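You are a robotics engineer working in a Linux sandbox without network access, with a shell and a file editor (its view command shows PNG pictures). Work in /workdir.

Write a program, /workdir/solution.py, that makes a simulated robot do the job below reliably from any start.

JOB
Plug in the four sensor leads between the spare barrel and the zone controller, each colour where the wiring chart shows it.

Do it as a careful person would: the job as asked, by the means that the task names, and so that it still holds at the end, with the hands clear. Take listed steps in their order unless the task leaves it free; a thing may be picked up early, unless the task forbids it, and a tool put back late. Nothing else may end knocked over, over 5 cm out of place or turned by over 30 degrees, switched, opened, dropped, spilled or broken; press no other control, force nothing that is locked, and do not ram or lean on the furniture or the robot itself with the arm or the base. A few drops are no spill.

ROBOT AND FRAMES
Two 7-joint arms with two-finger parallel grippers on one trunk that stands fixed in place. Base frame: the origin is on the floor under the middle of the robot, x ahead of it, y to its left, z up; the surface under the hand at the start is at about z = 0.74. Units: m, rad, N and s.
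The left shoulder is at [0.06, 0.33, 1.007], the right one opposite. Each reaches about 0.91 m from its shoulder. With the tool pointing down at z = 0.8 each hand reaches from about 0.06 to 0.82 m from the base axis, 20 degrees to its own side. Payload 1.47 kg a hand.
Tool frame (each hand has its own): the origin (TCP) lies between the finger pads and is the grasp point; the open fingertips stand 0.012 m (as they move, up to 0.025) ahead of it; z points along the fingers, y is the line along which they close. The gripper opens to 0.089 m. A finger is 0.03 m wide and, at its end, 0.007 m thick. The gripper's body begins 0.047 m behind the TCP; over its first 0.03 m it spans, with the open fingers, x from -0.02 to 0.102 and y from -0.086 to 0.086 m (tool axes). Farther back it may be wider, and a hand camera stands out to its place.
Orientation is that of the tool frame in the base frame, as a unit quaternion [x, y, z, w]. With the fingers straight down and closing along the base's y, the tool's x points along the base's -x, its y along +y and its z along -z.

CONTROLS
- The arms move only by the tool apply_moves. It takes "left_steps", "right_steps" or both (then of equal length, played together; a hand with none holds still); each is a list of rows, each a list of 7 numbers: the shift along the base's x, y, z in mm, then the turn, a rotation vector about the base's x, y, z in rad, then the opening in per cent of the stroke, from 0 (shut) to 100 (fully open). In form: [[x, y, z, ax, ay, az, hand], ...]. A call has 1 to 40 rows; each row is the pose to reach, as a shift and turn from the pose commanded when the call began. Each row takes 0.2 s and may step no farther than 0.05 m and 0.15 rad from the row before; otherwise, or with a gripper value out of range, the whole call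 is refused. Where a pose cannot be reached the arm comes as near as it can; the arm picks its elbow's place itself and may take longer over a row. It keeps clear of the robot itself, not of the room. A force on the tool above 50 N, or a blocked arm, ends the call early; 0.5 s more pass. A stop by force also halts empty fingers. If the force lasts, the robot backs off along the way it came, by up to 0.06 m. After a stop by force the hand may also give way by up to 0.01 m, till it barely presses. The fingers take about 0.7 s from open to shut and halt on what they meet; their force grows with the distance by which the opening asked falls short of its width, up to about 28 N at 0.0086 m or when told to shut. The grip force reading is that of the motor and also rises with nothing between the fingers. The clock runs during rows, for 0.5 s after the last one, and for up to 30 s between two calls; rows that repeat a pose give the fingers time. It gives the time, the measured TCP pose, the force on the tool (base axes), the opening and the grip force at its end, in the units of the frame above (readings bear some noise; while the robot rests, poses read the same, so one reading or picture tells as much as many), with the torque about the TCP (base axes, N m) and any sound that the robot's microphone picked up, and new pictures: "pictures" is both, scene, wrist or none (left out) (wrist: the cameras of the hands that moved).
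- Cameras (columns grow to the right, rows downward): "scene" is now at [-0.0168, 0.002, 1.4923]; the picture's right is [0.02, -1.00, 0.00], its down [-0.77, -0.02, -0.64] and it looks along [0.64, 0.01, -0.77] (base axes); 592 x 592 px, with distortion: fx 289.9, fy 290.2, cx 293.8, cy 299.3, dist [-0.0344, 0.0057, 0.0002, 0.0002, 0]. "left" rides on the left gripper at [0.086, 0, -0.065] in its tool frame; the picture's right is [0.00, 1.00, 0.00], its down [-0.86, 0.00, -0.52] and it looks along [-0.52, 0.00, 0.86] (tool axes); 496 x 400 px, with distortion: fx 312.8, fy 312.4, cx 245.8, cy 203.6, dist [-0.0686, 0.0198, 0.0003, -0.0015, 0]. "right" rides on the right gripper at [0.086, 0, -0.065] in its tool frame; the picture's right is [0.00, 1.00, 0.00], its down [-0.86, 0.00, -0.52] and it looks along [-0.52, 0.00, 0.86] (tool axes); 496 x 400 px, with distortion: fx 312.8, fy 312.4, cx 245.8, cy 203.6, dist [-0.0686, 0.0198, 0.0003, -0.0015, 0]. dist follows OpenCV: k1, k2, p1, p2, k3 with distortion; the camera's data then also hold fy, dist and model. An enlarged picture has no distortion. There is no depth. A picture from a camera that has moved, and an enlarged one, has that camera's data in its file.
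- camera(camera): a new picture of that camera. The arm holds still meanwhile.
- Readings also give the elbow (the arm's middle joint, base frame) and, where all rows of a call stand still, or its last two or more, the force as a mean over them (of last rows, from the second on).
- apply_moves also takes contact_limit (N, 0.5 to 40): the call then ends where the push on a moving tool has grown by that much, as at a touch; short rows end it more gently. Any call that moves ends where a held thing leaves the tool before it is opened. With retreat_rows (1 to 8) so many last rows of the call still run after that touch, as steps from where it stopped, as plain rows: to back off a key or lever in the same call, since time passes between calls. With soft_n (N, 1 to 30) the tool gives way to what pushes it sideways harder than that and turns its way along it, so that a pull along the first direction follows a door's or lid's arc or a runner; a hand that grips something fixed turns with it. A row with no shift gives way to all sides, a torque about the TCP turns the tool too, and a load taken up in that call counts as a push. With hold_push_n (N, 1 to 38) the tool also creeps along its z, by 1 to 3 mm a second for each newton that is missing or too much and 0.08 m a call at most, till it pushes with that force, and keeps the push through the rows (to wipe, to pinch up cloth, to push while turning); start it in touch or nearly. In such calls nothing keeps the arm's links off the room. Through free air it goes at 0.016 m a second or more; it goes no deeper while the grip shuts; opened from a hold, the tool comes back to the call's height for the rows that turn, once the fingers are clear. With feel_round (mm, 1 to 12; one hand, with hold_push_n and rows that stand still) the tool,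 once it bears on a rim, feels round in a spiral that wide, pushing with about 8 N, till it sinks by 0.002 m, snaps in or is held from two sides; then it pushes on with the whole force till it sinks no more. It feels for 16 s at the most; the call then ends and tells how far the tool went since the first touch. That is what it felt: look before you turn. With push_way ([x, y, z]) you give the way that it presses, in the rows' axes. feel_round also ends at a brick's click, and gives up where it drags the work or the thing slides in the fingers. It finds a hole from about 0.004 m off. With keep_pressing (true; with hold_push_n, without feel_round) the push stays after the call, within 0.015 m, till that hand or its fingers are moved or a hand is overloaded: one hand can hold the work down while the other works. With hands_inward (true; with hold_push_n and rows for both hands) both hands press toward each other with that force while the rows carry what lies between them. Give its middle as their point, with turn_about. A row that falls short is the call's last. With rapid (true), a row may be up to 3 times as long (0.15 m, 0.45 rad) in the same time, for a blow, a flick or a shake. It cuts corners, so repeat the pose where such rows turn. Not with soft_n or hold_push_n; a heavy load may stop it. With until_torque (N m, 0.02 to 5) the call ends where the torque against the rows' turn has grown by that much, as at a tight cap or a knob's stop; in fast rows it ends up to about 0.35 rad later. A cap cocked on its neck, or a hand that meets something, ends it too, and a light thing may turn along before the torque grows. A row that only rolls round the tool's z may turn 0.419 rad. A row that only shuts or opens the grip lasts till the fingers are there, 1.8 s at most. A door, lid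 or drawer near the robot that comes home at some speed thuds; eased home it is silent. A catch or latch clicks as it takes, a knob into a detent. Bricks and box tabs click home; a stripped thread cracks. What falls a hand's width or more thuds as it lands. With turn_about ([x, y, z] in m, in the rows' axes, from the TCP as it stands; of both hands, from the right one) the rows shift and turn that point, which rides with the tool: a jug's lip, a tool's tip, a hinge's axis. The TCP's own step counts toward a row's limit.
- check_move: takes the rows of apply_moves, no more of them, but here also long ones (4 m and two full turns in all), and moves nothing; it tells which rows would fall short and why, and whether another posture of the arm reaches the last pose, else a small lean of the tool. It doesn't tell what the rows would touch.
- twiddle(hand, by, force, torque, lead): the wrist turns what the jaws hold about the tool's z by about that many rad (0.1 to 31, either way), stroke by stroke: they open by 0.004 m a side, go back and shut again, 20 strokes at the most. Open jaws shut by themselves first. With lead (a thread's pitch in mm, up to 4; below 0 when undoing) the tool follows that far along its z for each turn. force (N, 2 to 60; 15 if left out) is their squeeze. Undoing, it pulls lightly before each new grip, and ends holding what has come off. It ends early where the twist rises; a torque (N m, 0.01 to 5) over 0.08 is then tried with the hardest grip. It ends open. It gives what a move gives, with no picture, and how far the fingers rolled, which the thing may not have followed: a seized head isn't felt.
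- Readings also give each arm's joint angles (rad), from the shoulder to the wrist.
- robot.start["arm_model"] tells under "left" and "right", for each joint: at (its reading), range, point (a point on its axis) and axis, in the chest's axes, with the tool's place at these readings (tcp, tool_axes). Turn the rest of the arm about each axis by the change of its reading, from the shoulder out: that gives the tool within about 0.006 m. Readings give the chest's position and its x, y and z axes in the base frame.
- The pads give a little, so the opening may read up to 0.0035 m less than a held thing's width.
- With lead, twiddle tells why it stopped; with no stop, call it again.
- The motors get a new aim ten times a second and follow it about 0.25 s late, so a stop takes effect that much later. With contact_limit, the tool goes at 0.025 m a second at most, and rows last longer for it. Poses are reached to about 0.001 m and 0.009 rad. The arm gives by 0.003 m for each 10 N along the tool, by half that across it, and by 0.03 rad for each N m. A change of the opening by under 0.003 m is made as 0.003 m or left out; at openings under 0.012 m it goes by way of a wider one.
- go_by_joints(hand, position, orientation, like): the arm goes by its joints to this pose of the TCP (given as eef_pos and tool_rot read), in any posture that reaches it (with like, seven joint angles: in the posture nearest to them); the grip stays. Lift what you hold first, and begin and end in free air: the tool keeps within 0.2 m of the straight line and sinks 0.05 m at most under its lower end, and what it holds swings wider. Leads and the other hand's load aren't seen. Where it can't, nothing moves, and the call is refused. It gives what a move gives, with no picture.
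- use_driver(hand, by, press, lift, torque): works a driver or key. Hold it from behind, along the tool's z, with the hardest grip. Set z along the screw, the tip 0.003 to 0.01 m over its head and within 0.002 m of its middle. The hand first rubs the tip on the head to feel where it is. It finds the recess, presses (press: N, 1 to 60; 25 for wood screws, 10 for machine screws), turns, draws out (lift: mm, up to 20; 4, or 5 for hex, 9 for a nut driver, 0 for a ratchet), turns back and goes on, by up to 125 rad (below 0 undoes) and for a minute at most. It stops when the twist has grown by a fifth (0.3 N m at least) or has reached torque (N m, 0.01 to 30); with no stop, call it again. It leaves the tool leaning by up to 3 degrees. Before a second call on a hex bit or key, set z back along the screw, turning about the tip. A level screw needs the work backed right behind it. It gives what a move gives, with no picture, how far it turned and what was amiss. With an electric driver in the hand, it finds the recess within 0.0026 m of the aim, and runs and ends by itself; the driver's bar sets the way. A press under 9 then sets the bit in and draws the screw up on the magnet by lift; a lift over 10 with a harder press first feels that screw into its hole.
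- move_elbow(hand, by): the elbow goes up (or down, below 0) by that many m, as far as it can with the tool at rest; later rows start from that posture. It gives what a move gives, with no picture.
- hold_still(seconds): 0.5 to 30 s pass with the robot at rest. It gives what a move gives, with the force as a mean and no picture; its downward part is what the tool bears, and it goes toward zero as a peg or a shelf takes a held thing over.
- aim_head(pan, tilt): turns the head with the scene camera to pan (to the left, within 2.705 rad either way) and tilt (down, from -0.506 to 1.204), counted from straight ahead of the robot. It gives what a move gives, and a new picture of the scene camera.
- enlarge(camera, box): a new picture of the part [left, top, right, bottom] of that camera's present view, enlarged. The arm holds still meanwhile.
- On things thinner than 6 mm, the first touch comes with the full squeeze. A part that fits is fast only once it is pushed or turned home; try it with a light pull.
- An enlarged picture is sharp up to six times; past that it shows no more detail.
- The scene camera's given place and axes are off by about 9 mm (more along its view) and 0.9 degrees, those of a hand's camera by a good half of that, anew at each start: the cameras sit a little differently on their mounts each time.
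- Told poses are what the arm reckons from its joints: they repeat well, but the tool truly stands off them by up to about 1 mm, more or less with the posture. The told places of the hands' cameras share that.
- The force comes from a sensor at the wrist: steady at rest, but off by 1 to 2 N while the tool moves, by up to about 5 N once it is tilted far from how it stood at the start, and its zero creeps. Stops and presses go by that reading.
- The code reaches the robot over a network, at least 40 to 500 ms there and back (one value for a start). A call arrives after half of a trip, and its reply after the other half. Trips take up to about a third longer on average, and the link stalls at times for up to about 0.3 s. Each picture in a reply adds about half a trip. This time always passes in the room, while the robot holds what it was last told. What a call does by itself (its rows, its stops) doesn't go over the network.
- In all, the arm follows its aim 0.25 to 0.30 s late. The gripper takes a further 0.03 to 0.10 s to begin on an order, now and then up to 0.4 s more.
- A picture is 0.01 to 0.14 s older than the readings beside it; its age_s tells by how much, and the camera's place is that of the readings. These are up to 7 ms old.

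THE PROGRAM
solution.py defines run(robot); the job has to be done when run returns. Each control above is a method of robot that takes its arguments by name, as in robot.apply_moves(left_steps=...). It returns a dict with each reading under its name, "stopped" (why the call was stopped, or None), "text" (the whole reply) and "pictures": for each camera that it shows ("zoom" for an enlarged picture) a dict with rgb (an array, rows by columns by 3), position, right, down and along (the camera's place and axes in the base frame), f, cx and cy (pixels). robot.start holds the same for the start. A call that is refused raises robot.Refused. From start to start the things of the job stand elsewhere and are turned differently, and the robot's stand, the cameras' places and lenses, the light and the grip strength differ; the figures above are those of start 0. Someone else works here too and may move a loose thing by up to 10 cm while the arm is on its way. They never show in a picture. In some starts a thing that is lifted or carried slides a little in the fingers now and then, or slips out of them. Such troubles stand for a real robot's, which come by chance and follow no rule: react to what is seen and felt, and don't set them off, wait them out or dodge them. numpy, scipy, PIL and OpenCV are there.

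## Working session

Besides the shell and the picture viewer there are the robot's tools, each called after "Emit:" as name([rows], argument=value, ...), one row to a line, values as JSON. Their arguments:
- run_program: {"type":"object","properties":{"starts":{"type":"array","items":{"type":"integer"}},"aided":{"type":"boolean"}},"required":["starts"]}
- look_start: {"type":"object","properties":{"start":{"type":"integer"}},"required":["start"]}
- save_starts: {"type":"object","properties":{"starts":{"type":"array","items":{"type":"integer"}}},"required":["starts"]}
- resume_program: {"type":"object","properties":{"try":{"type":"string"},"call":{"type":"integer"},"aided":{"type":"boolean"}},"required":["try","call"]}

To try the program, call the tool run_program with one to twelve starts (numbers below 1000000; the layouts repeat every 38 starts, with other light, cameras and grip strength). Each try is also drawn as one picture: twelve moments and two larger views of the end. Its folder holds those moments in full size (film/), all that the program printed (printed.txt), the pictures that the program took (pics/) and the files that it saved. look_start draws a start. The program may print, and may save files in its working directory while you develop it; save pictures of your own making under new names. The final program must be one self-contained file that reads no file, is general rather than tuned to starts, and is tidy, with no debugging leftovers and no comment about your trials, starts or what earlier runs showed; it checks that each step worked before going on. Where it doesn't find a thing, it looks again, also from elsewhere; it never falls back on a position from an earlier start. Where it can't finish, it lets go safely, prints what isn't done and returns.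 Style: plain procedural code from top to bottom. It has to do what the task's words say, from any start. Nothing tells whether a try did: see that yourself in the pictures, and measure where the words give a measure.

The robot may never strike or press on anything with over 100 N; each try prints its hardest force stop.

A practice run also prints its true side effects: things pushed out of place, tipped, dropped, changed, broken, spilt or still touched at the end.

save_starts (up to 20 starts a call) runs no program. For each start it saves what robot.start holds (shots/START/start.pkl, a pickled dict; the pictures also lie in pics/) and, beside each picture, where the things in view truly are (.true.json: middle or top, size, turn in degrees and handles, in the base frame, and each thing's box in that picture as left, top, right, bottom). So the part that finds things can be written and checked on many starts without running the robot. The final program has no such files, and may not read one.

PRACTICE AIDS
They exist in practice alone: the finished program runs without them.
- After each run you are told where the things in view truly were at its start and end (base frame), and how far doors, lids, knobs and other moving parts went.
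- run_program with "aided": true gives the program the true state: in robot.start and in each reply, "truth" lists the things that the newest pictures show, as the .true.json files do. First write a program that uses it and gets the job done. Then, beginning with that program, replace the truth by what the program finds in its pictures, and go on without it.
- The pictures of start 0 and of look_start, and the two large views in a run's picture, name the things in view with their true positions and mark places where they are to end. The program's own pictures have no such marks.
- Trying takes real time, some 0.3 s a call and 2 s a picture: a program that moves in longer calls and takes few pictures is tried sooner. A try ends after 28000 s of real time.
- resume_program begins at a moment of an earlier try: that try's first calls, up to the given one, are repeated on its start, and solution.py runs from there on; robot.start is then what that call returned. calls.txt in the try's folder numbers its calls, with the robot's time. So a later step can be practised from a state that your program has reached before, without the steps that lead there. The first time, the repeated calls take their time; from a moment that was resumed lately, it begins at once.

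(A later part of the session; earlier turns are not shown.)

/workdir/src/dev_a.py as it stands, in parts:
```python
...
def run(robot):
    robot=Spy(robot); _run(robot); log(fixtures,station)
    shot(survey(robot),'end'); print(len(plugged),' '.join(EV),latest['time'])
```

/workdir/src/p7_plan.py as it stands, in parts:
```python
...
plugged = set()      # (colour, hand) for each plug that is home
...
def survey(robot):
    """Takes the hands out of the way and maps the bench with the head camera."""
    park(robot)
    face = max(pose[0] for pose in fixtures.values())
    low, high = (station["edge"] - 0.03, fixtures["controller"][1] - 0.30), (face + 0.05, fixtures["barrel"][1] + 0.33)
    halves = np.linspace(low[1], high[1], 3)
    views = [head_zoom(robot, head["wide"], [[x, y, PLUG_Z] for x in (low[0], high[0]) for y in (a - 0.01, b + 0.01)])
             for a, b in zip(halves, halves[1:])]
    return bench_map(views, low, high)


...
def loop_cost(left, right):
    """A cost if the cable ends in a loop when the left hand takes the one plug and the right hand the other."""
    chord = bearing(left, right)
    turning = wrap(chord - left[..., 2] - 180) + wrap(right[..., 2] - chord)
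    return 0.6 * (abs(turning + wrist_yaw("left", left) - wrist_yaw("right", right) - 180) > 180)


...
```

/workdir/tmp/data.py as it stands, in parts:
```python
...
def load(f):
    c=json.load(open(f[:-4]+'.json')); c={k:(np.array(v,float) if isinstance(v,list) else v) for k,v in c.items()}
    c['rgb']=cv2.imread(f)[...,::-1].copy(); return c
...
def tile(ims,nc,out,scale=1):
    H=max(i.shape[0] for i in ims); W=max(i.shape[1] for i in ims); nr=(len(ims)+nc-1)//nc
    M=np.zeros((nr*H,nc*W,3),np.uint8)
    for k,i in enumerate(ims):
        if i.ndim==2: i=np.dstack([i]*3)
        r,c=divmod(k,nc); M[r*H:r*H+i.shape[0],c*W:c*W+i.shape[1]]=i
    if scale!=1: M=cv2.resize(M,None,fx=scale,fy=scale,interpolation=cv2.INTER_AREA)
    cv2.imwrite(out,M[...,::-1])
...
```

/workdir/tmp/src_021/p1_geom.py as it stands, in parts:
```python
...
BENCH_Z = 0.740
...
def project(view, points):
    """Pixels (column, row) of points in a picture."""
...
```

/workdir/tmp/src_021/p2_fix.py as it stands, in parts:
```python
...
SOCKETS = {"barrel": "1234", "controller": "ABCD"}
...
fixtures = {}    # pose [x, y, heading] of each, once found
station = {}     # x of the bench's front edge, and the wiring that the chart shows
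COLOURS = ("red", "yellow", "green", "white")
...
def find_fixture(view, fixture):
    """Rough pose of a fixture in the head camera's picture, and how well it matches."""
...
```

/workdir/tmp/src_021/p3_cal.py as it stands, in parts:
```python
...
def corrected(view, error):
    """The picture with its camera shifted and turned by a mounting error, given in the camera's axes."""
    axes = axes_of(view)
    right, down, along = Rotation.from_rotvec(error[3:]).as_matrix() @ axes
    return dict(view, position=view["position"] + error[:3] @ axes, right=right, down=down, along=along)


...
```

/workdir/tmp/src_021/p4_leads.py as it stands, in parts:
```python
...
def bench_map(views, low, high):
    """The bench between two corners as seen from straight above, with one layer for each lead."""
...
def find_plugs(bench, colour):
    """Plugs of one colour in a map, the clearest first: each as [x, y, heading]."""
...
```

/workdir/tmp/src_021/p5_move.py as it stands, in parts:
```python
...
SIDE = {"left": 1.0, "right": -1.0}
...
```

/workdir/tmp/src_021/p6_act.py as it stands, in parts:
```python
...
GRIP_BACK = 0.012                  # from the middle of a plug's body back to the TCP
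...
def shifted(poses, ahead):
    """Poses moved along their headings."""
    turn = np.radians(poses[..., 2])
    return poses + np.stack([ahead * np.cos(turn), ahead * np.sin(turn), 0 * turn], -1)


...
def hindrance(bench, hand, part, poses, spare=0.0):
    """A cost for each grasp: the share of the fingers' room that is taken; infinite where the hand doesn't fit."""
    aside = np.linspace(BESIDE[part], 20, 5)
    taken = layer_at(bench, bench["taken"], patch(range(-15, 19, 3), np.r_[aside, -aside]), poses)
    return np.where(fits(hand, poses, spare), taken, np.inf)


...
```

Emit:
run_program(starts=[13,19,3,1,5,14,17,12], aided=true)

```text
start 13: the program ran to its end; ended at 532 s after 281 calls; force stops 0; side effects: none; picture: runs/021_start13/film.png
truly, at the start (base frame, m): red sensor lead middle [0.263, 0.194, 0.742]; red sensor plug middle [0.284, 0.046, 0.746], turned -164.0 degrees; red sensor plug middle [0.327, 0.059, 0.746], turned -164.0 degrees; yellow sensor lead middle [0.29, -0.202, 0.743]; yellow sensor plug middle [0.324, -0.057, 0.746], turned 155.0 degrees; yellow sensor plug middle [0.365, -0.073, 0.746], turned 154.0 degrees; green sensor lead middle [0.418, 0.19, 0.743]; green sensor plug middle [0.397, 0.043, 0.746], turned 168.0 degrees; green sensor plug middle [0.441, 0.043, 0.746], turned 22.0 degrees; white sensor lead middle [0.431, -0.282, 0.743]; white sensor plug middle [0.444, -0.134, 0.746], turned 156.0 degrees; white sensor plug middle [0.487, -0.144, 0.746], turned 3.0 degrees; red scrap tray middle [0.375, -0.482, 0.755], turned -90.0 degrees
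truly, at the end (base frame, m): red sensor lead middle [0.467, 0.038, 0.768]; red sensor plug middle [0.548, 0.242, 0.802], turned -91.0 degrees; red sensor plug middle [0.548, -0.167, 0.778], turned -92.0 degrees; yellow sensor lead middle [0.449, 0.019, 0.759]; yellow sensor plug middle [0.548, -0.11, 0.778], turned -89.0 degrees; yellow sensor plug middle [0.548, 0.176, 0.802], turned 47.0 degrees; green sensor lead middle [0.469, -0.086, 0.762]; green sensor plug middle [0.548, 0.11, 0.802], turned -100.0 degrees; green sensor plug middle [0.548, -0.283, 0.778], turned -98.0 degrees; white sensor lead middle [0.477, -0.09, 0.762]; white sensor plug middle [0.548, -0.226, 0.778], turned -79.0 degrees; white sensor plug middle [0.548, 0.044, 0.802], turned 84.0 degrees; red scrap tray middle [0.375, -0.482, 0.755], turned -90.0 degrees; brass die middle [0.41, -0.667, 0.848], turned -90.0 degrees; knurled die nut middle [0.41, -0.667, 0.811], turned -90.0 degrees; red tape gun middle [0.439, 0.612, 0.769], turned 5.0 degrees
8 wP gP yP rP 530.6

start 19: the program ran to its end; ended at 827 s after 380 calls; force stops 0; side effects: none; picture: runs/021_start19/film.png
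truly, at the start (base frame, m): red sensor lead middle [0.323, 0.195, 0.743]; red sensor plug middle [0.25, 0.064, 0.746], turned 100.0 degrees; red sensor plug middle [0.291, 0.049, 0.746], turned 156.0 degrees; yellow sensor lead middle [0.239, -0.177, 0.743]; yellow sensor plug middle [0.244, -0.029, 0.746], turned 166.0 degrees; yellow sensor plug middle [0.287, -0.036, 0.746], turned 165.0 degrees; green sensor lead middle [0.468, 0.297, 0.743]; green sensor plug middle [0.429, 0.161, 0.746], turned 121.0 degrees; green sensor plug middle [0.47, 0.145, 0.746], turned 79.0 degrees; white sensor lead middle [0.384, -0.239, 0.743]; white sensor plug middle [0.349, -0.095, 0.746], turned 174.0 degrees; white sensor plug middle [0.393, -0.09, 0.746], turned 21.0 degrees
truly, at the end (base frame, m): red sensor lead middle [0.409, 0.085, 0.766]; red sensor plug middle [0.498, 0.292, 0.802], turned -91.0 degrees; red sensor plug middle [0.498, -0.117, 0.778], turned -102.0 degrees; yellow sensor lead middle [0.389, 0.078, 0.763]; yellow sensor plug middle [0.498, -0.06, 0.778], turned -90.0 degrees; yellow sensor plug middle [0.498, 0.226, 0.802], turned 82.0 degrees; green sensor lead middle [0.404, -0.033, 0.768]; green sensor plug middle [0.498, 0.16, 0.802], turned -86.0 degrees; green sensor plug middle [0.498, -0.233, 0.778], turned -88.0 degrees; white sensor lead middle [0.407, -0.038, 0.76]; white sensor plug middle [0.498, -0.176, 0.778], turned -86.0 degrees; white sensor plug middle [0.498, 0.095, 0.802], turned -89.0 degrees; brass die middle [0.36, -0.617, 0.848], turned -90.0 degrees; knurled die nut middle [0.36, -0.617, 0.811], turned -90.0 degrees; red scrap tray middle [0.325, -0.432, 0.755], turned -90.0 degrees; red tape gun middle [0.389, 0.662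, 0.769], turned 5.0 degrees
8 wP gL gL gL gP (look) (take) gL gP rP yP 826.0

start 3: the program ran to its end; ended at 1468 s after 538 calls; force stops 0; side effects: none; picture: runs/021_start3/film.png
truly, at the start (base frame, m): red sensor lead middle [0.355, 0.337, 0.743]; red sensor plug middle [0.382, 0.19, 0.746], turned 140.0 degrees; red sensor plug middle [0.423, 0.204, 0.746], turned -164.0 degrees; yellow sensor lead middle [0.306, -0.208, 0.741]; yellow sensor plug middle [0.367, -0.072, 0.746], turned -32.0 degrees; yellow sensor plug middle [0.404, -0.095, 0.746], turned -32.0 degrees; green sensor lead middle [0.57, 0.304, 0.743]; green sensor plug middle [0.511, 0.167, 0.746], turned 153.0 degrees; green sensor plug middle [0.553, 0.156, 0.746], turned 7.0 degrees; white sensor lead middle [0.532, -0.186, 0.743]; white sensor plug middle [0.498, -0.041, 0.746], turned 174.0 degrees; white sensor plug middle [0.542, -0.038, 0.746], turned 21.0 degrees; red scrap tray middle [0.425, -0.382, 0.755], turned -90.0 degrees
truly, at the end (base frame, m): red sensor lead middle [0.514, 0.139, 0.768]; red sensor plug middle [0.598, -0.068, 0.777], turned -81.0 degrees; red sensor plug middle [0.598, 0.342, 0.802], turned 89.0 degrees; yellow sensor lead middle [0.511, 0.161, 0.762]; yellow sensor plug middle [0.598, -0.01, 0.778], turned 88.0 degrees; yellow sensor plug middle [0.598, 0.276, 0.802], turned -89.0 degrees; green sensor lead middle [0.522, 0.016, 0.772]; green sensor plug middle [0.598, -0.184, 0.778], turned -87.0 degrees; green sensor plug middle [0.598, 0.21, 0.802], turned -88.0 degrees; white sensor lead middle [0.534, 0.005, 0.759]; white sensor plug middle [0.598, -0.126, 0.778], turned 75.0 degrees; white sensor plug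 middle [0.598, 0.144, 0.802], turned 87.0 degrees; brass die middle [0.46, -0.567, 0.848], turned -90.0 degrees; knurled die nut middle [0.46, -0.567, 0.811], turned -90.0 degrees; red scrap tray middle [0.425, -0.382, 0.755], turned -90.0 degrees; die head leaflet middle [0.649, -0.607, 0.873], turned -90.0 degrees
8 wL wL wP gL gL gL gP rP (look) (take) rL rL rL yP (look) (take) yP rL rL rP 1465.5

start 1: the program ran to its end; ended at 772 s after 351 calls; force stops 0; side effects: none; picture: runs/021_start1/film.png
truly, at the start (base frame, m): red sensor lead middle [0.293, 0.146, 0.736]; red sensor plug middle [0.32, -0.002, 0.746], turned -159.0 degrees; red sensor plug middle [0.361, 0.014, 0.746], turned -159.0 degrees; yellow sensor lead middle [0.367, -0.304, 0.743]; yellow sensor plug middle [0.342, -0.157, 0.746], turned 178.0 degrees; yellow sensor plug middle [0.385, -0.156, 0.746], turned 177.0 degrees; green sensor lead middle [0.422, 0.209, 0.743]; green sensor plug middle [0.454, 0.063, 0.746], turned -171.0 degrees; green sensor plug middle [0.495, 0.079, 0.746], turned 42.0 degrees; white sensor lead middle [0.577, -0.333, 0.743]; white sensor plug middle [0.553, -0.198, 0.746], turned -166.0 degrees; white sensor plug middle [0.594, -0.181, 0.746], turned 29.0 degrees; red scrap tray middle [0.425, -0.482, 0.755], turned -90.0 degrees
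truly, at the end (base frame, m): red sensor lead middle [0.514, 0.04, 0.772]; red sensor plug middle [0.598, 0.242, 0.802], turned -93.0 degrees; red sensor plug middle [0.598, -0.167, 0.778], turned -91.0 degrees; yellow sensor lead middle [0.495, 0.03, 0.76]; yellow sensor plug middle [0.598, -0.11, 0.778], turned 89.0 degrees; yellow sensor plug middle [0.598, 0.176, 0.802], turned -79.0 degrees; green sensor lead middle [0.529, -0.086, 0.763]; green sensor plug middle [0.598, 0.11, 0.802], turned -92.0 degrees; green sensor plug middle [0.598, -0.283, 0.778], turned -92.0 degrees; white sensor lead middle [0.51, -0.145, 0.766]; white sensor plug middle [0.598, -0.225, 0.778], turned -78.0 degrees; white sensor plug middle [0.598, 0.044, 0.802], turned 85.0 degrees; red scrap tray middle [0.425, -0.482, 0.755], turned -90.0 degrees; brass die middle [0.46, -0.667, 0.848], turned -90.0 degrees; knurled die nut middle [0.46, -0.667, 0.811], turned -90.0 degrees; red tape gun middle [0.489, 0.612, 0.769], turned 5.0 degrees
8 wL (low) (take) wL wL wP x gP yP rP 770.2

start 5: the program ran to its end; ended at 1234 s after 413 calls; force stops 0; side effects: none; picture: runs/021_start5/film.png
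truly, at the start (base frame, m): red sensor lead middle [0.371, 0.204, 0.743]; red sensor plug middle [0.378, 0.055, 0.746], turned 151.0 degrees; red sensor plug middle [0.421, 0.063, 0.746], turned -172.0 degrees; yellow sensor lead middle [0.381, -0.192, 0.743]; yellow sensor plug middle [0.392, -0.043, 0.746], turned 164.0 degrees; yellow sensor plug middle [0.435, -0.052, 0.746], turned 163.0 degrees; green sensor lead middle [0.601, 0.259, 0.743]; green sensor plug middle [0.534, 0.125, 0.746], turned 150.0 degrees; green sensor plug middle [0.576, 0.112, 0.746], turned 4.0 degrees; white sensor lead middle [0.578, -0.175, 0.743]; white sensor plug middle [0.609, -0.029, 0.746], turned 149.0 degrees; white sensor plug middle [0.65, -0.044, 0.746], turned -4.0 degrees
truly, at the end (base frame, m): red sensor lead middle [0.371, 0.204, 0.743]; red sensor plug middle [0.378, 0.055, 0.746], turned 151.0 degrees; red sensor plug middle [0.421, 0.063, 0.746], turned -172.0 degrees; yellow sensor lead middle [0.381, -0.192, 0.743]; yellow sensor plug middle [0.392, -0.043, 0.746], turned 164.0 degrees; yellow sensor plug middle [0.434, -0.052, 0.746], turned 160.0 degrees; green sensor lead middle [0.601, 0.259, 0.743]; green sensor plug middle [0.534, 0.125, 0.746], turned 150.0 degrees; green sensor plug middle [0.576, 0.112, 0.746], turned 4.0 degrees; white sensor lead middle [0.564, -0.213, 0.743]; white sensor plug middle [0.486, -0.121, 0.747], turned 2.0 degrees; white sensor plug middle [0.539, -0.04, 0.747], turned -160.0 degrees; brass die middle [0.51, -0.616, 0.848], turned -90.0 degrees; red scrap tray middle [0.475, -0.431, 0.755], turned -90.0 degrees; knurled die nut middle [0.51, -0.616, 0.811], turned -90.0 degrees; red tape gun middle [0.539,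 0.662, 0.769], turned 5.0 degrees
0 wL wL wL wL wL wL wL wL wL wL wL wL wL wL wL wL wL wL (low) 1233.3

start 14: the program ran to its end; ended at 1094 s after 396 calls; force stops 0; side effects: none; picture: runs/021_start14/film.png
truly, at the start (base frame, m): red sensor lead middle [0.36, 0.262, 0.743]; red sensor plug middle [0.294, 0.128, 0.746], turned 103.0 degrees; red sensor plug middle [0.335, 0.114, 0.746], turned 159.0 degrees; yellow sensor lead middle [0.311, -0.136, 0.743]; yellow sensor plug middle [0.326, 0.012, 0.746], turned 162.0 degrees; yellow sensor plug middle [0.369, 0.002, 0.746], turned 161.0 degrees; green sensor lead middle [0.529, 0.315, 0.743]; green sensor plug middle [0.471, 0.178, 0.746], turned -9.0 degrees; green sensor plug middle [0.513, 0.165, 0.746], turned 35.0 degrees; white sensor lead middle [0.432, -0.105, 0.743]; white sensor plug middle [0.474, 0.038, 0.746], turned 144.0 degrees; white sensor plug middle [0.513, 0.019, 0.746], turned -9.0 degrees; red scrap tray middle [0.375, -0.382, 0.755], turned -90.0 degrees
truly, at the end (base frame, m): red sensor lead middle [0.36, 0.262, 0.743]; red sensor plug middle [0.294, 0.128, 0.746], turned 103.0 degrees; red sensor plug middle [0.335, 0.114, 0.746], turned 159.0 degrees; yellow sensor lead middle [0.308, -0.135, 0.743]; yellow sensor plug middle [0.326, 0.012, 0.746], turned 162.0 degrees; yellow sensor plug middle [0.368, 0.003, 0.747], turned -5.0 degrees; green sensor lead middle [0.529, 0.315, 0.743]; green sensor plug middle [0.471, 0.178, 0.746], turned -9.0 degrees; green sensor plug middle [0.513, 0.165, 0.746], turned 35.0 degrees; white sensor lead middle [0.426, 0.008, 0.765]; white sensor plug middle [0.548, -0.126, 0.778], turned -82.0 degrees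; white sensor plug middle [0.548, 0.144, 0.802], turned 87.0 degrees; brass die middle [0.41, -0.567, 0.848], turned -90.0 degrees; knurled die nut middle [0.41, -0.567, 0.811], turned -90.0 degrees; red scrap tray middle [0.375, -0.382, 0.755], turned -90.0 degrees; die head leaflet middle [0.599, -0.607, 0.873], turned -90.0 degrees
2 wL wL wL wL wL wL wL wL wL wL wL wL wL wL wL wP gL (look) (take) gL (look) (take) 1093.8

start 17: the program ran to its end; ended at 1180 s after 488 calls; force stops 0; side effects: none; picture: runs/021_start17/film.png
truly, at the start (base frame, m): red sensor lead middle [0.329, 0.261, 0.743]; red sensor plug middle [0.257, 0.127, 0.746], turned 120.0 degrees; red sensor plug middle [0.299, 0.117, 0.747], turned 169.0 degrees; yellow sensor lead middle [0.27, -0.261, 0.743]; yellow sensor plug middle [0.23, -0.116, 0.747], turned -114.0 degrees; yellow sensor plug middle [0.275, -0.112, 0.747], turned -110.0 degrees; green sensor lead middle [0.335, 0.269, 0.745]; green sensor plug middle [0.376, 0.126, 0.746], turned -155.0 degrees; green sensor plug middle [0.415, 0.143, 0.746], turned -160.0 degrees; white sensor lead middle [0.302, -0.089, 0.743]; white sensor plug middle [0.359, 0.048, 0.746], turned -18.0 degrees; white sensor plug middle [0.397, 0.025, 0.746], turned 26.0 degrees
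truly, at the end (base frame, m): red sensor lead middle [0.368, 0.093, 0.775]; red sensor plug middle [0.243, 0.078, 0.75], turned -174.0 degrees; red sensor plug middle [0.398, -0.013, 0.751], turned 176.0 degrees; yellow sensor lead middle [0.257, -0.26, 0.743]; yellow sensor plug middle [0.23, -0.117, 0.747], turned -176.0 degrees; yellow sensor plug middle [0.289, -0.11, 0.747], turned 27.0 degrees; green sensor lead middle [0.416, -0.02, 0.779]; green sensor plug middle [0.498, 0.16, 0.802], turned 90.0 degrees; green sensor plug middle [0.498, -0.234, 0.778], turned -91.0 degrees; white sensor lead middle [0.445, -0.026, 0.764]; white sensor plug middle [0.498, -0.176, 0.778], turned -83.0 degrees; white sensor plug middle [0.498, 0.094, 0.802], turned -88.0 degrees; brass die middle [0.36, -0.617, 0.848], turned -90.0 degrees; knurled die nut middle [0.36, -0.617, 0.811], turned -90.0 degrees; red scrap tray middle [0.325, -0.432, 0.755], turned -90.0 degrees; red tape gun middle [0.389, 0.662, 0.769], turned 5.0 degrees
4 wL wL wL wP gP (look) (take) gP rL (low) (take) rL (low) rL (low) (take) rL rL (low) (take) rL (low) (take) rL (low) (take) rP x x x (plug) rL rL (take) rL (take) rL 1179.7

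start 12: the program ran to its end; ended at 860 s after 379 calls; force stops 0; side effects: none; picture: runs/021_start12/film.png
truly, at the start (base frame, m): red sensor lead middle [0.261, 0.211, 0.743]; red sensor plug middle [0.214, 0.069, 0.746], turned 112.0 degrees; red sensor plug middle [0.257, 0.061, 0.746], turned 167.0 degrees; yellow sensor lead middle [0.324, -0.194, 0.743]; yellow sensor plug middle [0.231, -0.077, 0.746], turned -153.0 degrees; yellow sensor plug middle [0.269, -0.055, 0.746], turned -154.0 degrees; green sensor lead middle [0.353, 0.227, 0.743]; green sensor plug middle [0.363, 0.078, 0.746], turned 160.0 degrees; green sensor plug middle [0.406, 0.087, 0.746], turned 66.0 degrees; white sensor lead middle [0.437, -0.254, 0.743]; white sensor plug middle [0.446, -0.105, 0.746], turned 146.0 degrees; white sensor plug middle [0.489, -0.114, 0.746], turned 20.0 degrees; empty spool middle [0.798, -0.268, 0.963], turned 93.0 degrees; red scrap tray middle [0.325, -0.432, 0.755], turned -90.0 degrees
truly, at the end (base frame, m): red sensor lead middle [0.405, 0.087, 0.766]; red sensor plug middle [0.498, 0.292, 0.802], turned -90.0 degrees; red sensor plug middle [0.498, -0.117, 0.778], turned -93.0 degrees; yellow sensor lead middle [0.42, 0.069, 0.77]; yellow sensor plug middle [0.498, -0.06, 0.778], turned -88.0 degrees; yellow sensor plug middle [0.498, 0.226, 0.802], turned -84.0 degrees; green sensor lead middle [0.407, -0.033, 0.766]; green sensor plug middle [0.498, 0.16, 0.802], turned -90.0 degrees; green sensor plug middle [0.498, -0.233, 0.778], turned 92.0 degrees; white sensor lead middle [0.394, -0.044, 0.757]; white sensor plug middle [0.498, -0.176, 0.778], turned -88.0 degrees; white sensor plug middle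 [0.498, 0.095, 0.802], turned 87.0 degrees; brass die middle [0.36, -0.617, 0.848], turned -90.0 degrees; knurled die nut middle [0.36, -0.617, 0.811], turned -90.0 degrees; red scrap tray middle [0.325, -0.432, 0.755], turned -90.0 degrees; red tape gun middle [0.389, 0.662, 0.769], turned 5.0 degrees
8 wL wP gL yP gL gL gL gP rP 857.9
```

```bash
cd /workdir
cp -r src tmp/src_021; cat runs/021_start*/log.txt | grep "^  press" | awk '{print $2}' | sort | uniq -c; grep call runs/021_start5/log.txt | head -8
```

```text
      4 False
     46 True
0 call 20 white LAY inf/0.06 right (0.533 -0.283 349) (0.535 0.016 1) (0.533 -0.283 369)
1 call 38 white LAY 1.52/0.00 right (0.525 -0.293 8) (0.537 0.006 1) (0.525 -0.293 8)
2 call 58 white LAY 0.78/0.00 right (0.521 -0.303 10) (0.528 -0.004 1) (0.521 -0.303 10)
3 call 82 white LAY 1.46/0.02 right (0.521 -0.310 198) (0.497 0.019 1) (0.506 -0.280 198)
4 call 102 white LAY 5.92/0.06 right (0.505 -0.287 203) (0.485 0.072 1) (0.505 -0.227 203)
5 call 122 white LAY 0.55/0.01 right (0.505 -0.235 207) (0.494 0.063 1) (0.520 -0.235 207)
6 call 140 white LAY 4.79/0.01 right (0.524 -0.239 31) (0.496 0.057 1) (0.539 -0.239 31)
7 call 164 white LAY 6.40/0.01 right (0.541 -0.242 34) (0.496 0.051 1) (0.556 -0.242 34)
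```

View /workdir/runs/021_start5/maps.png

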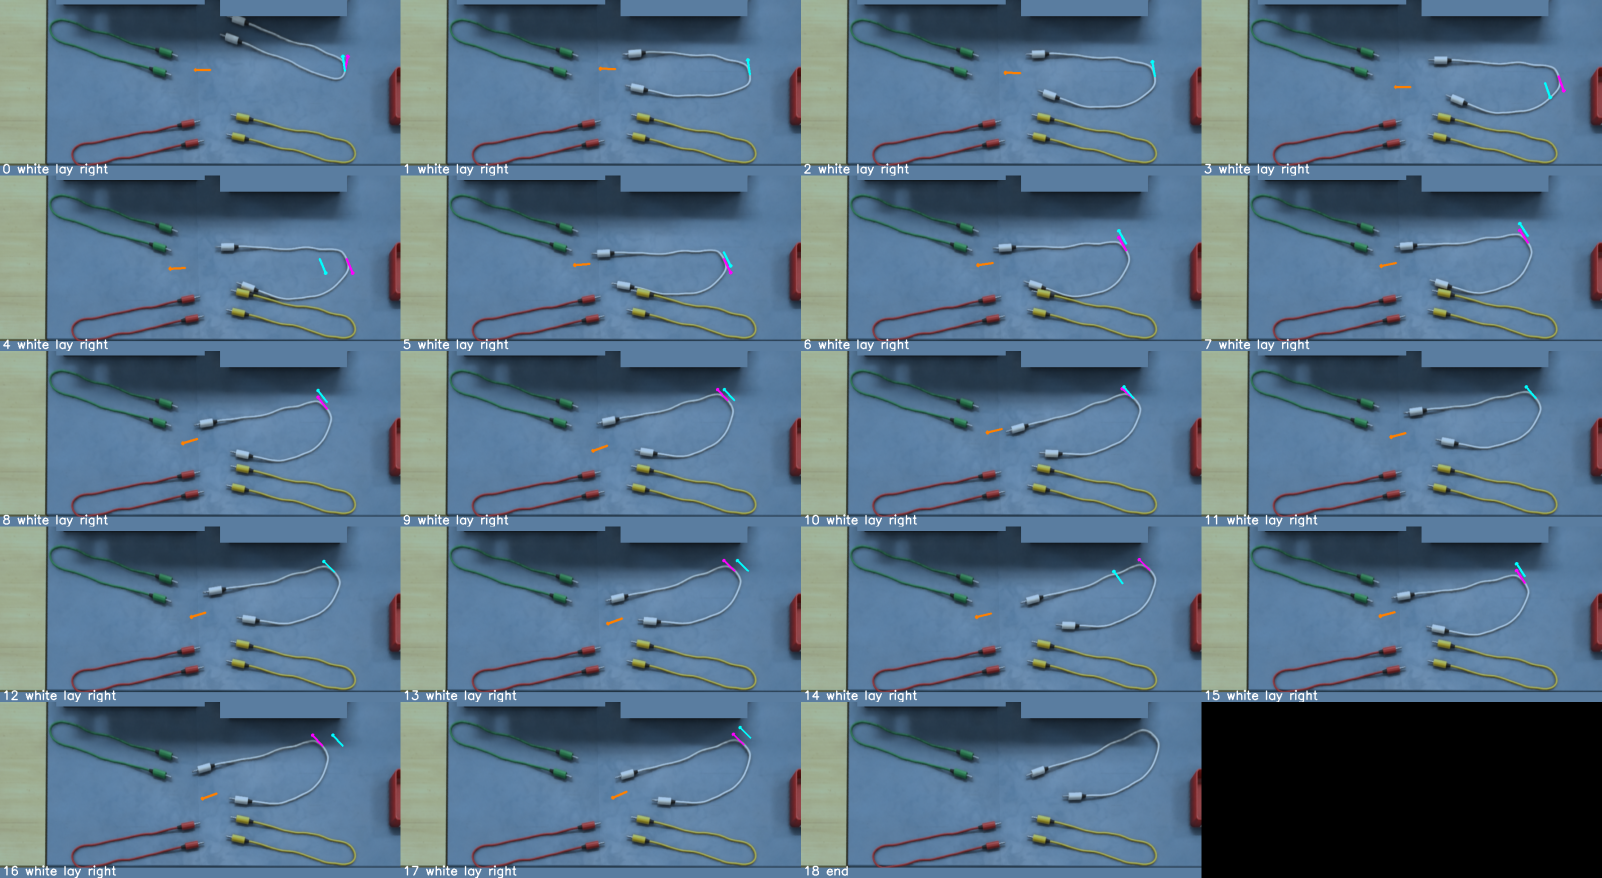

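View /workdir/runs/021_start3/maps.png

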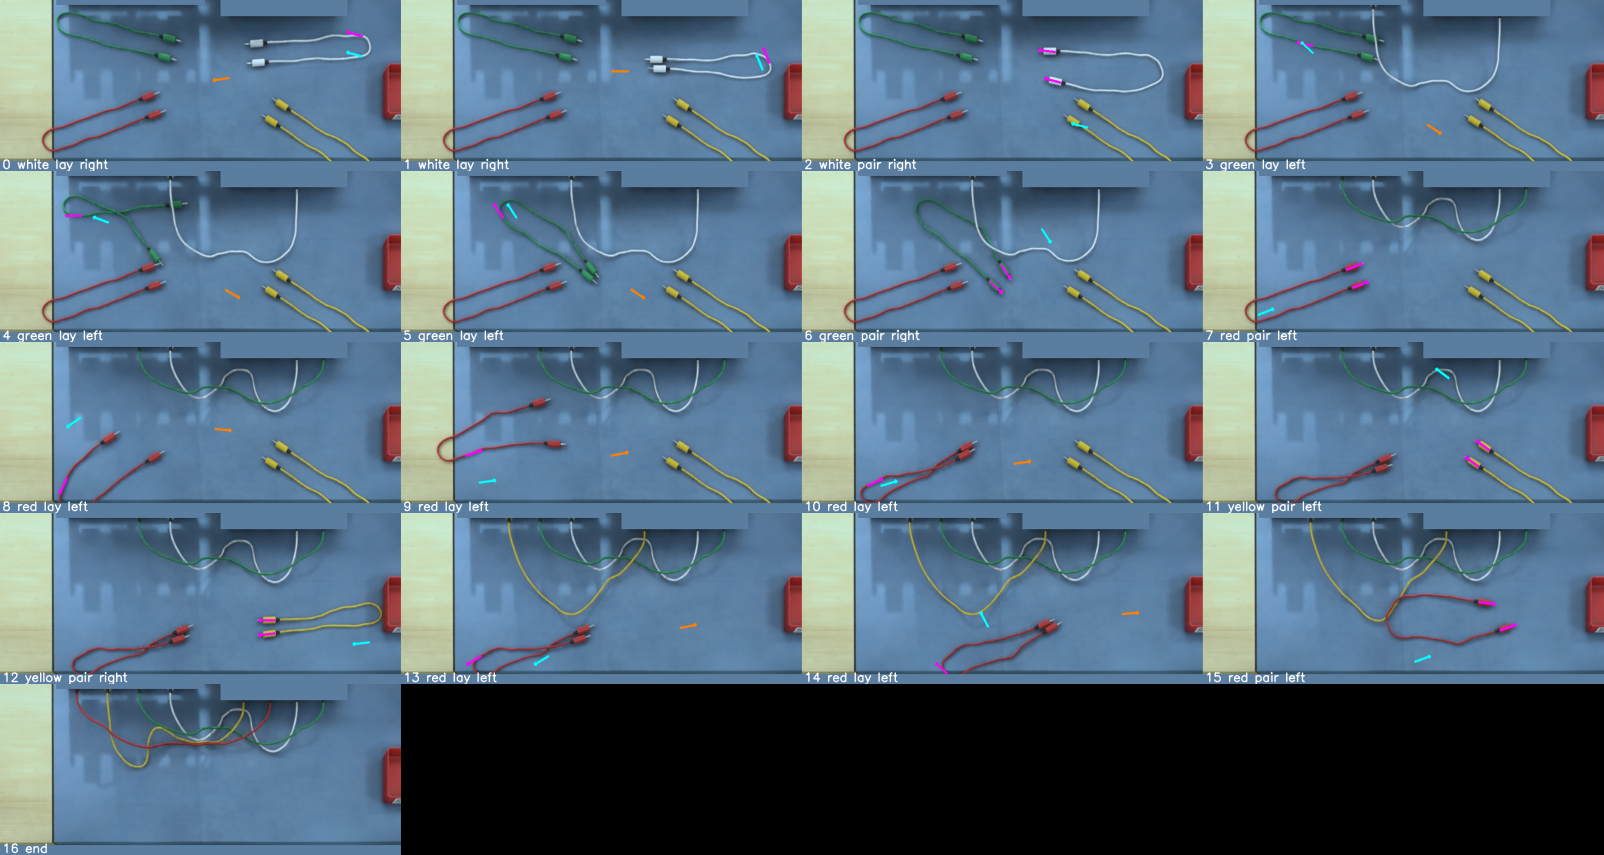

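```bash
cd /workdir/tmp; cat > replay.py <<'E'
from data import *
import time,sys,re
from numpy import array
for f in sorted(glob.glob('/workdir/src/p?_*.py')): exec(open(f).read())
CC=dict(zip(COLOURS,((255,0,0),(255,255,0),(0,255,0),(255,255,255))))
def replay(run,k):
    """map k of a run"""
    d=f'/workdir/runs/{run}/'
    if os.path.exists(d+'surveys.pkl'):
        S=pickle.load(open(d+'surveys.pkl','rb')); fixtures.update(S['fixtures']); station.update(S['station']); v,lo,hi,pl=S['maps'][k]
        plugged.clear(); plugged.update(pl); return bench_map(v,lo,hi)
    l=open(d+'log.txt').read().strip().split('\n')[-1]; a,b=l.split("} {'edge'",1)
    fixtures.update(eval(a+'}')); station.update(eval("{'edge'"+b))
    z=sorted(glob.glob(d+'pics/*_zoom.png'),key=lambda f:int(os.path.basename(f).split('_')[0]))[1:]
    wide=load(sorted(glob.glob(d+'pics/*_scene.png'))[1]); rough={f:find_fixture(wide,f)[0] for f in SOCKETS}
    told,true=[np.array([[*p[f][:2],BENCH_Z+.09] for f in SOCKETS]) for p in (rough,fixtures)]
    e=least_squares(lambda e: np.r_[(project(corrected(wide,e),true)-project(wide,told)).ravel(),e/([.005]*3+[.01]*3)],np.zeros(6),x_scale=.01).x
    face=max(p[0] for p in fixtures.values())
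    return bench_map([corrected(load(f),e) for f in z[2*k:2*k+2]],(station['edge']-.03,fixtures['controller'][1]-.3),(face+.05,fixtures['barrel'][1]+.33))
def pic(b): return np.ascontiguousarray(np.clip(np.exp(b['tint'])*[90,125,160],0,255).astype(np.uint8))
E
cat > t_r.py <<'E'
from replay import *
ims=[]
for run,k,c in (('021_start5',1,'white'),('021_start5',2,'white'),('021_start5',11,'white'),('021_start14',2,'white')):
    b=replay(run,k); P=find_plugs(b,c)[:2]; G=shifted(P,-GRIP_BACK); print(G.round(3).tolist(),[hindrance(b,h,'plug',G,.003).round(3) for h in SIDE],loop_cost(*G),loop_cost(*G[::-1]))
    im=pic(b); im[b['taken']>.5]=255,0,255; ims.append(im[::-1,::-1][:,300:])
tile(ims,4,'a.png',.6)
E
python t_r.py
```

```text
Traceback (most recent call last):
  File "/workdir/tmp/t_r.py", line 4, in <module>
    b=replay(run,k); P=find_plugs(b,c)[:2]; G=shifted(P,-GRIP_BACK); print(G.round(3).tolist(),[hindrance(b,h,'plug',G,.003).round(3) for h in SIDE],loop_cost(*G),loop_cost(*G[::-1]))
  File "/workdir/tmp/replay.py", line 12, in replay
    l=open(d+'log.txt').read().strip().split('\n')[-1]; a,b=l.split("} {'edge'",1)
                                                        ^^^
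ValueError: not enough values to unpack (expected 2, got 1)
```

View /workdir/tmp/a.png

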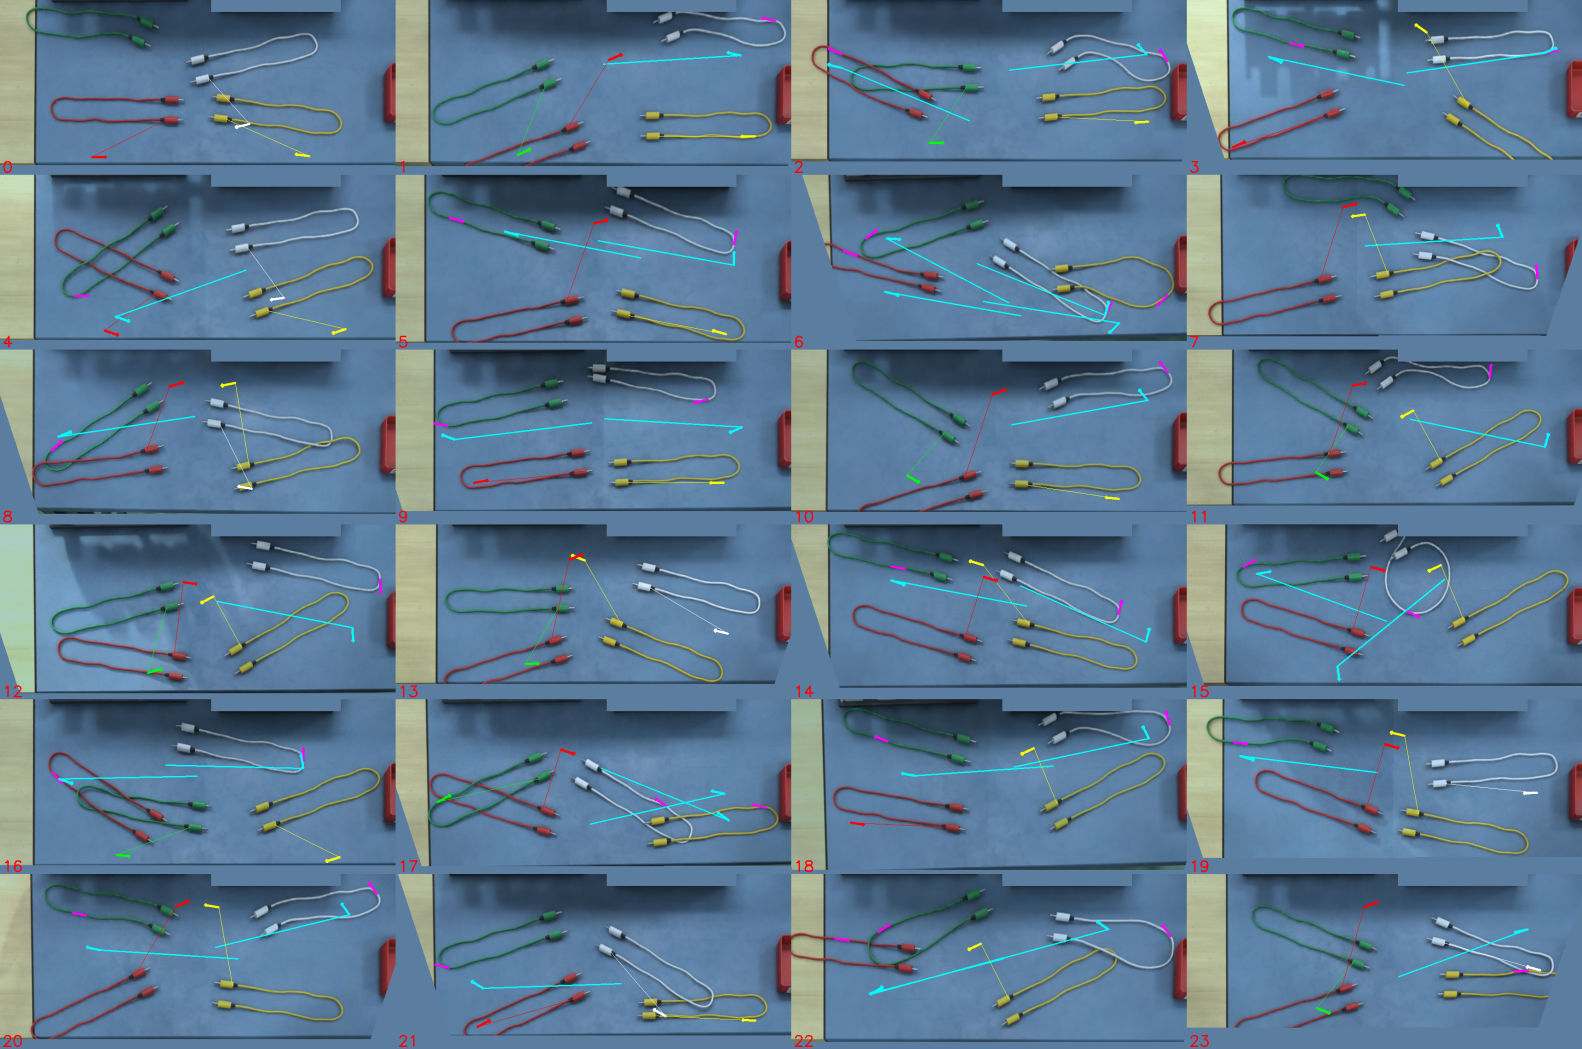

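```bash
cd /workdir/tmp; sed -i "s|l=open(d+'log.txt').read().strip().split('\\\\n')\[-1\]|l=[x for x in open(d+'log.txt') if x.startswith(\"{'barrel'\")][0]|" replay.py; python t_r.py && echo drawn
```

```text
[[0.572, -0.049, 84.0], [0.493, -0.055, 75.0]] [array([0.099, 0.045], dtype=float32), array([0.099, 0.045], dtype=float32)] 0.0 0.6
[[0.57, -0.056, 82.0], [0.476, -0.08, 67.0]] [array([0.05 , 0.032], dtype=float32), array([0.05 , 0.032], dtype=float32)] 0.0 0.6
[[0.558, -0.005, 90.0], [0.487, -0.076, 76.0]] [array([0.05 , 0.035], dtype=float32), array([0.05 , 0.035], dtype=float32)] 0.0 0.6
[[0.359, -0.058, 46.0], [0.45, -0.077, 67.0]] [array([0.21, 0.  ], dtype=float32), array([0.21, 0.  ], dtype=float32)] 0.6 0.6
drawn
```

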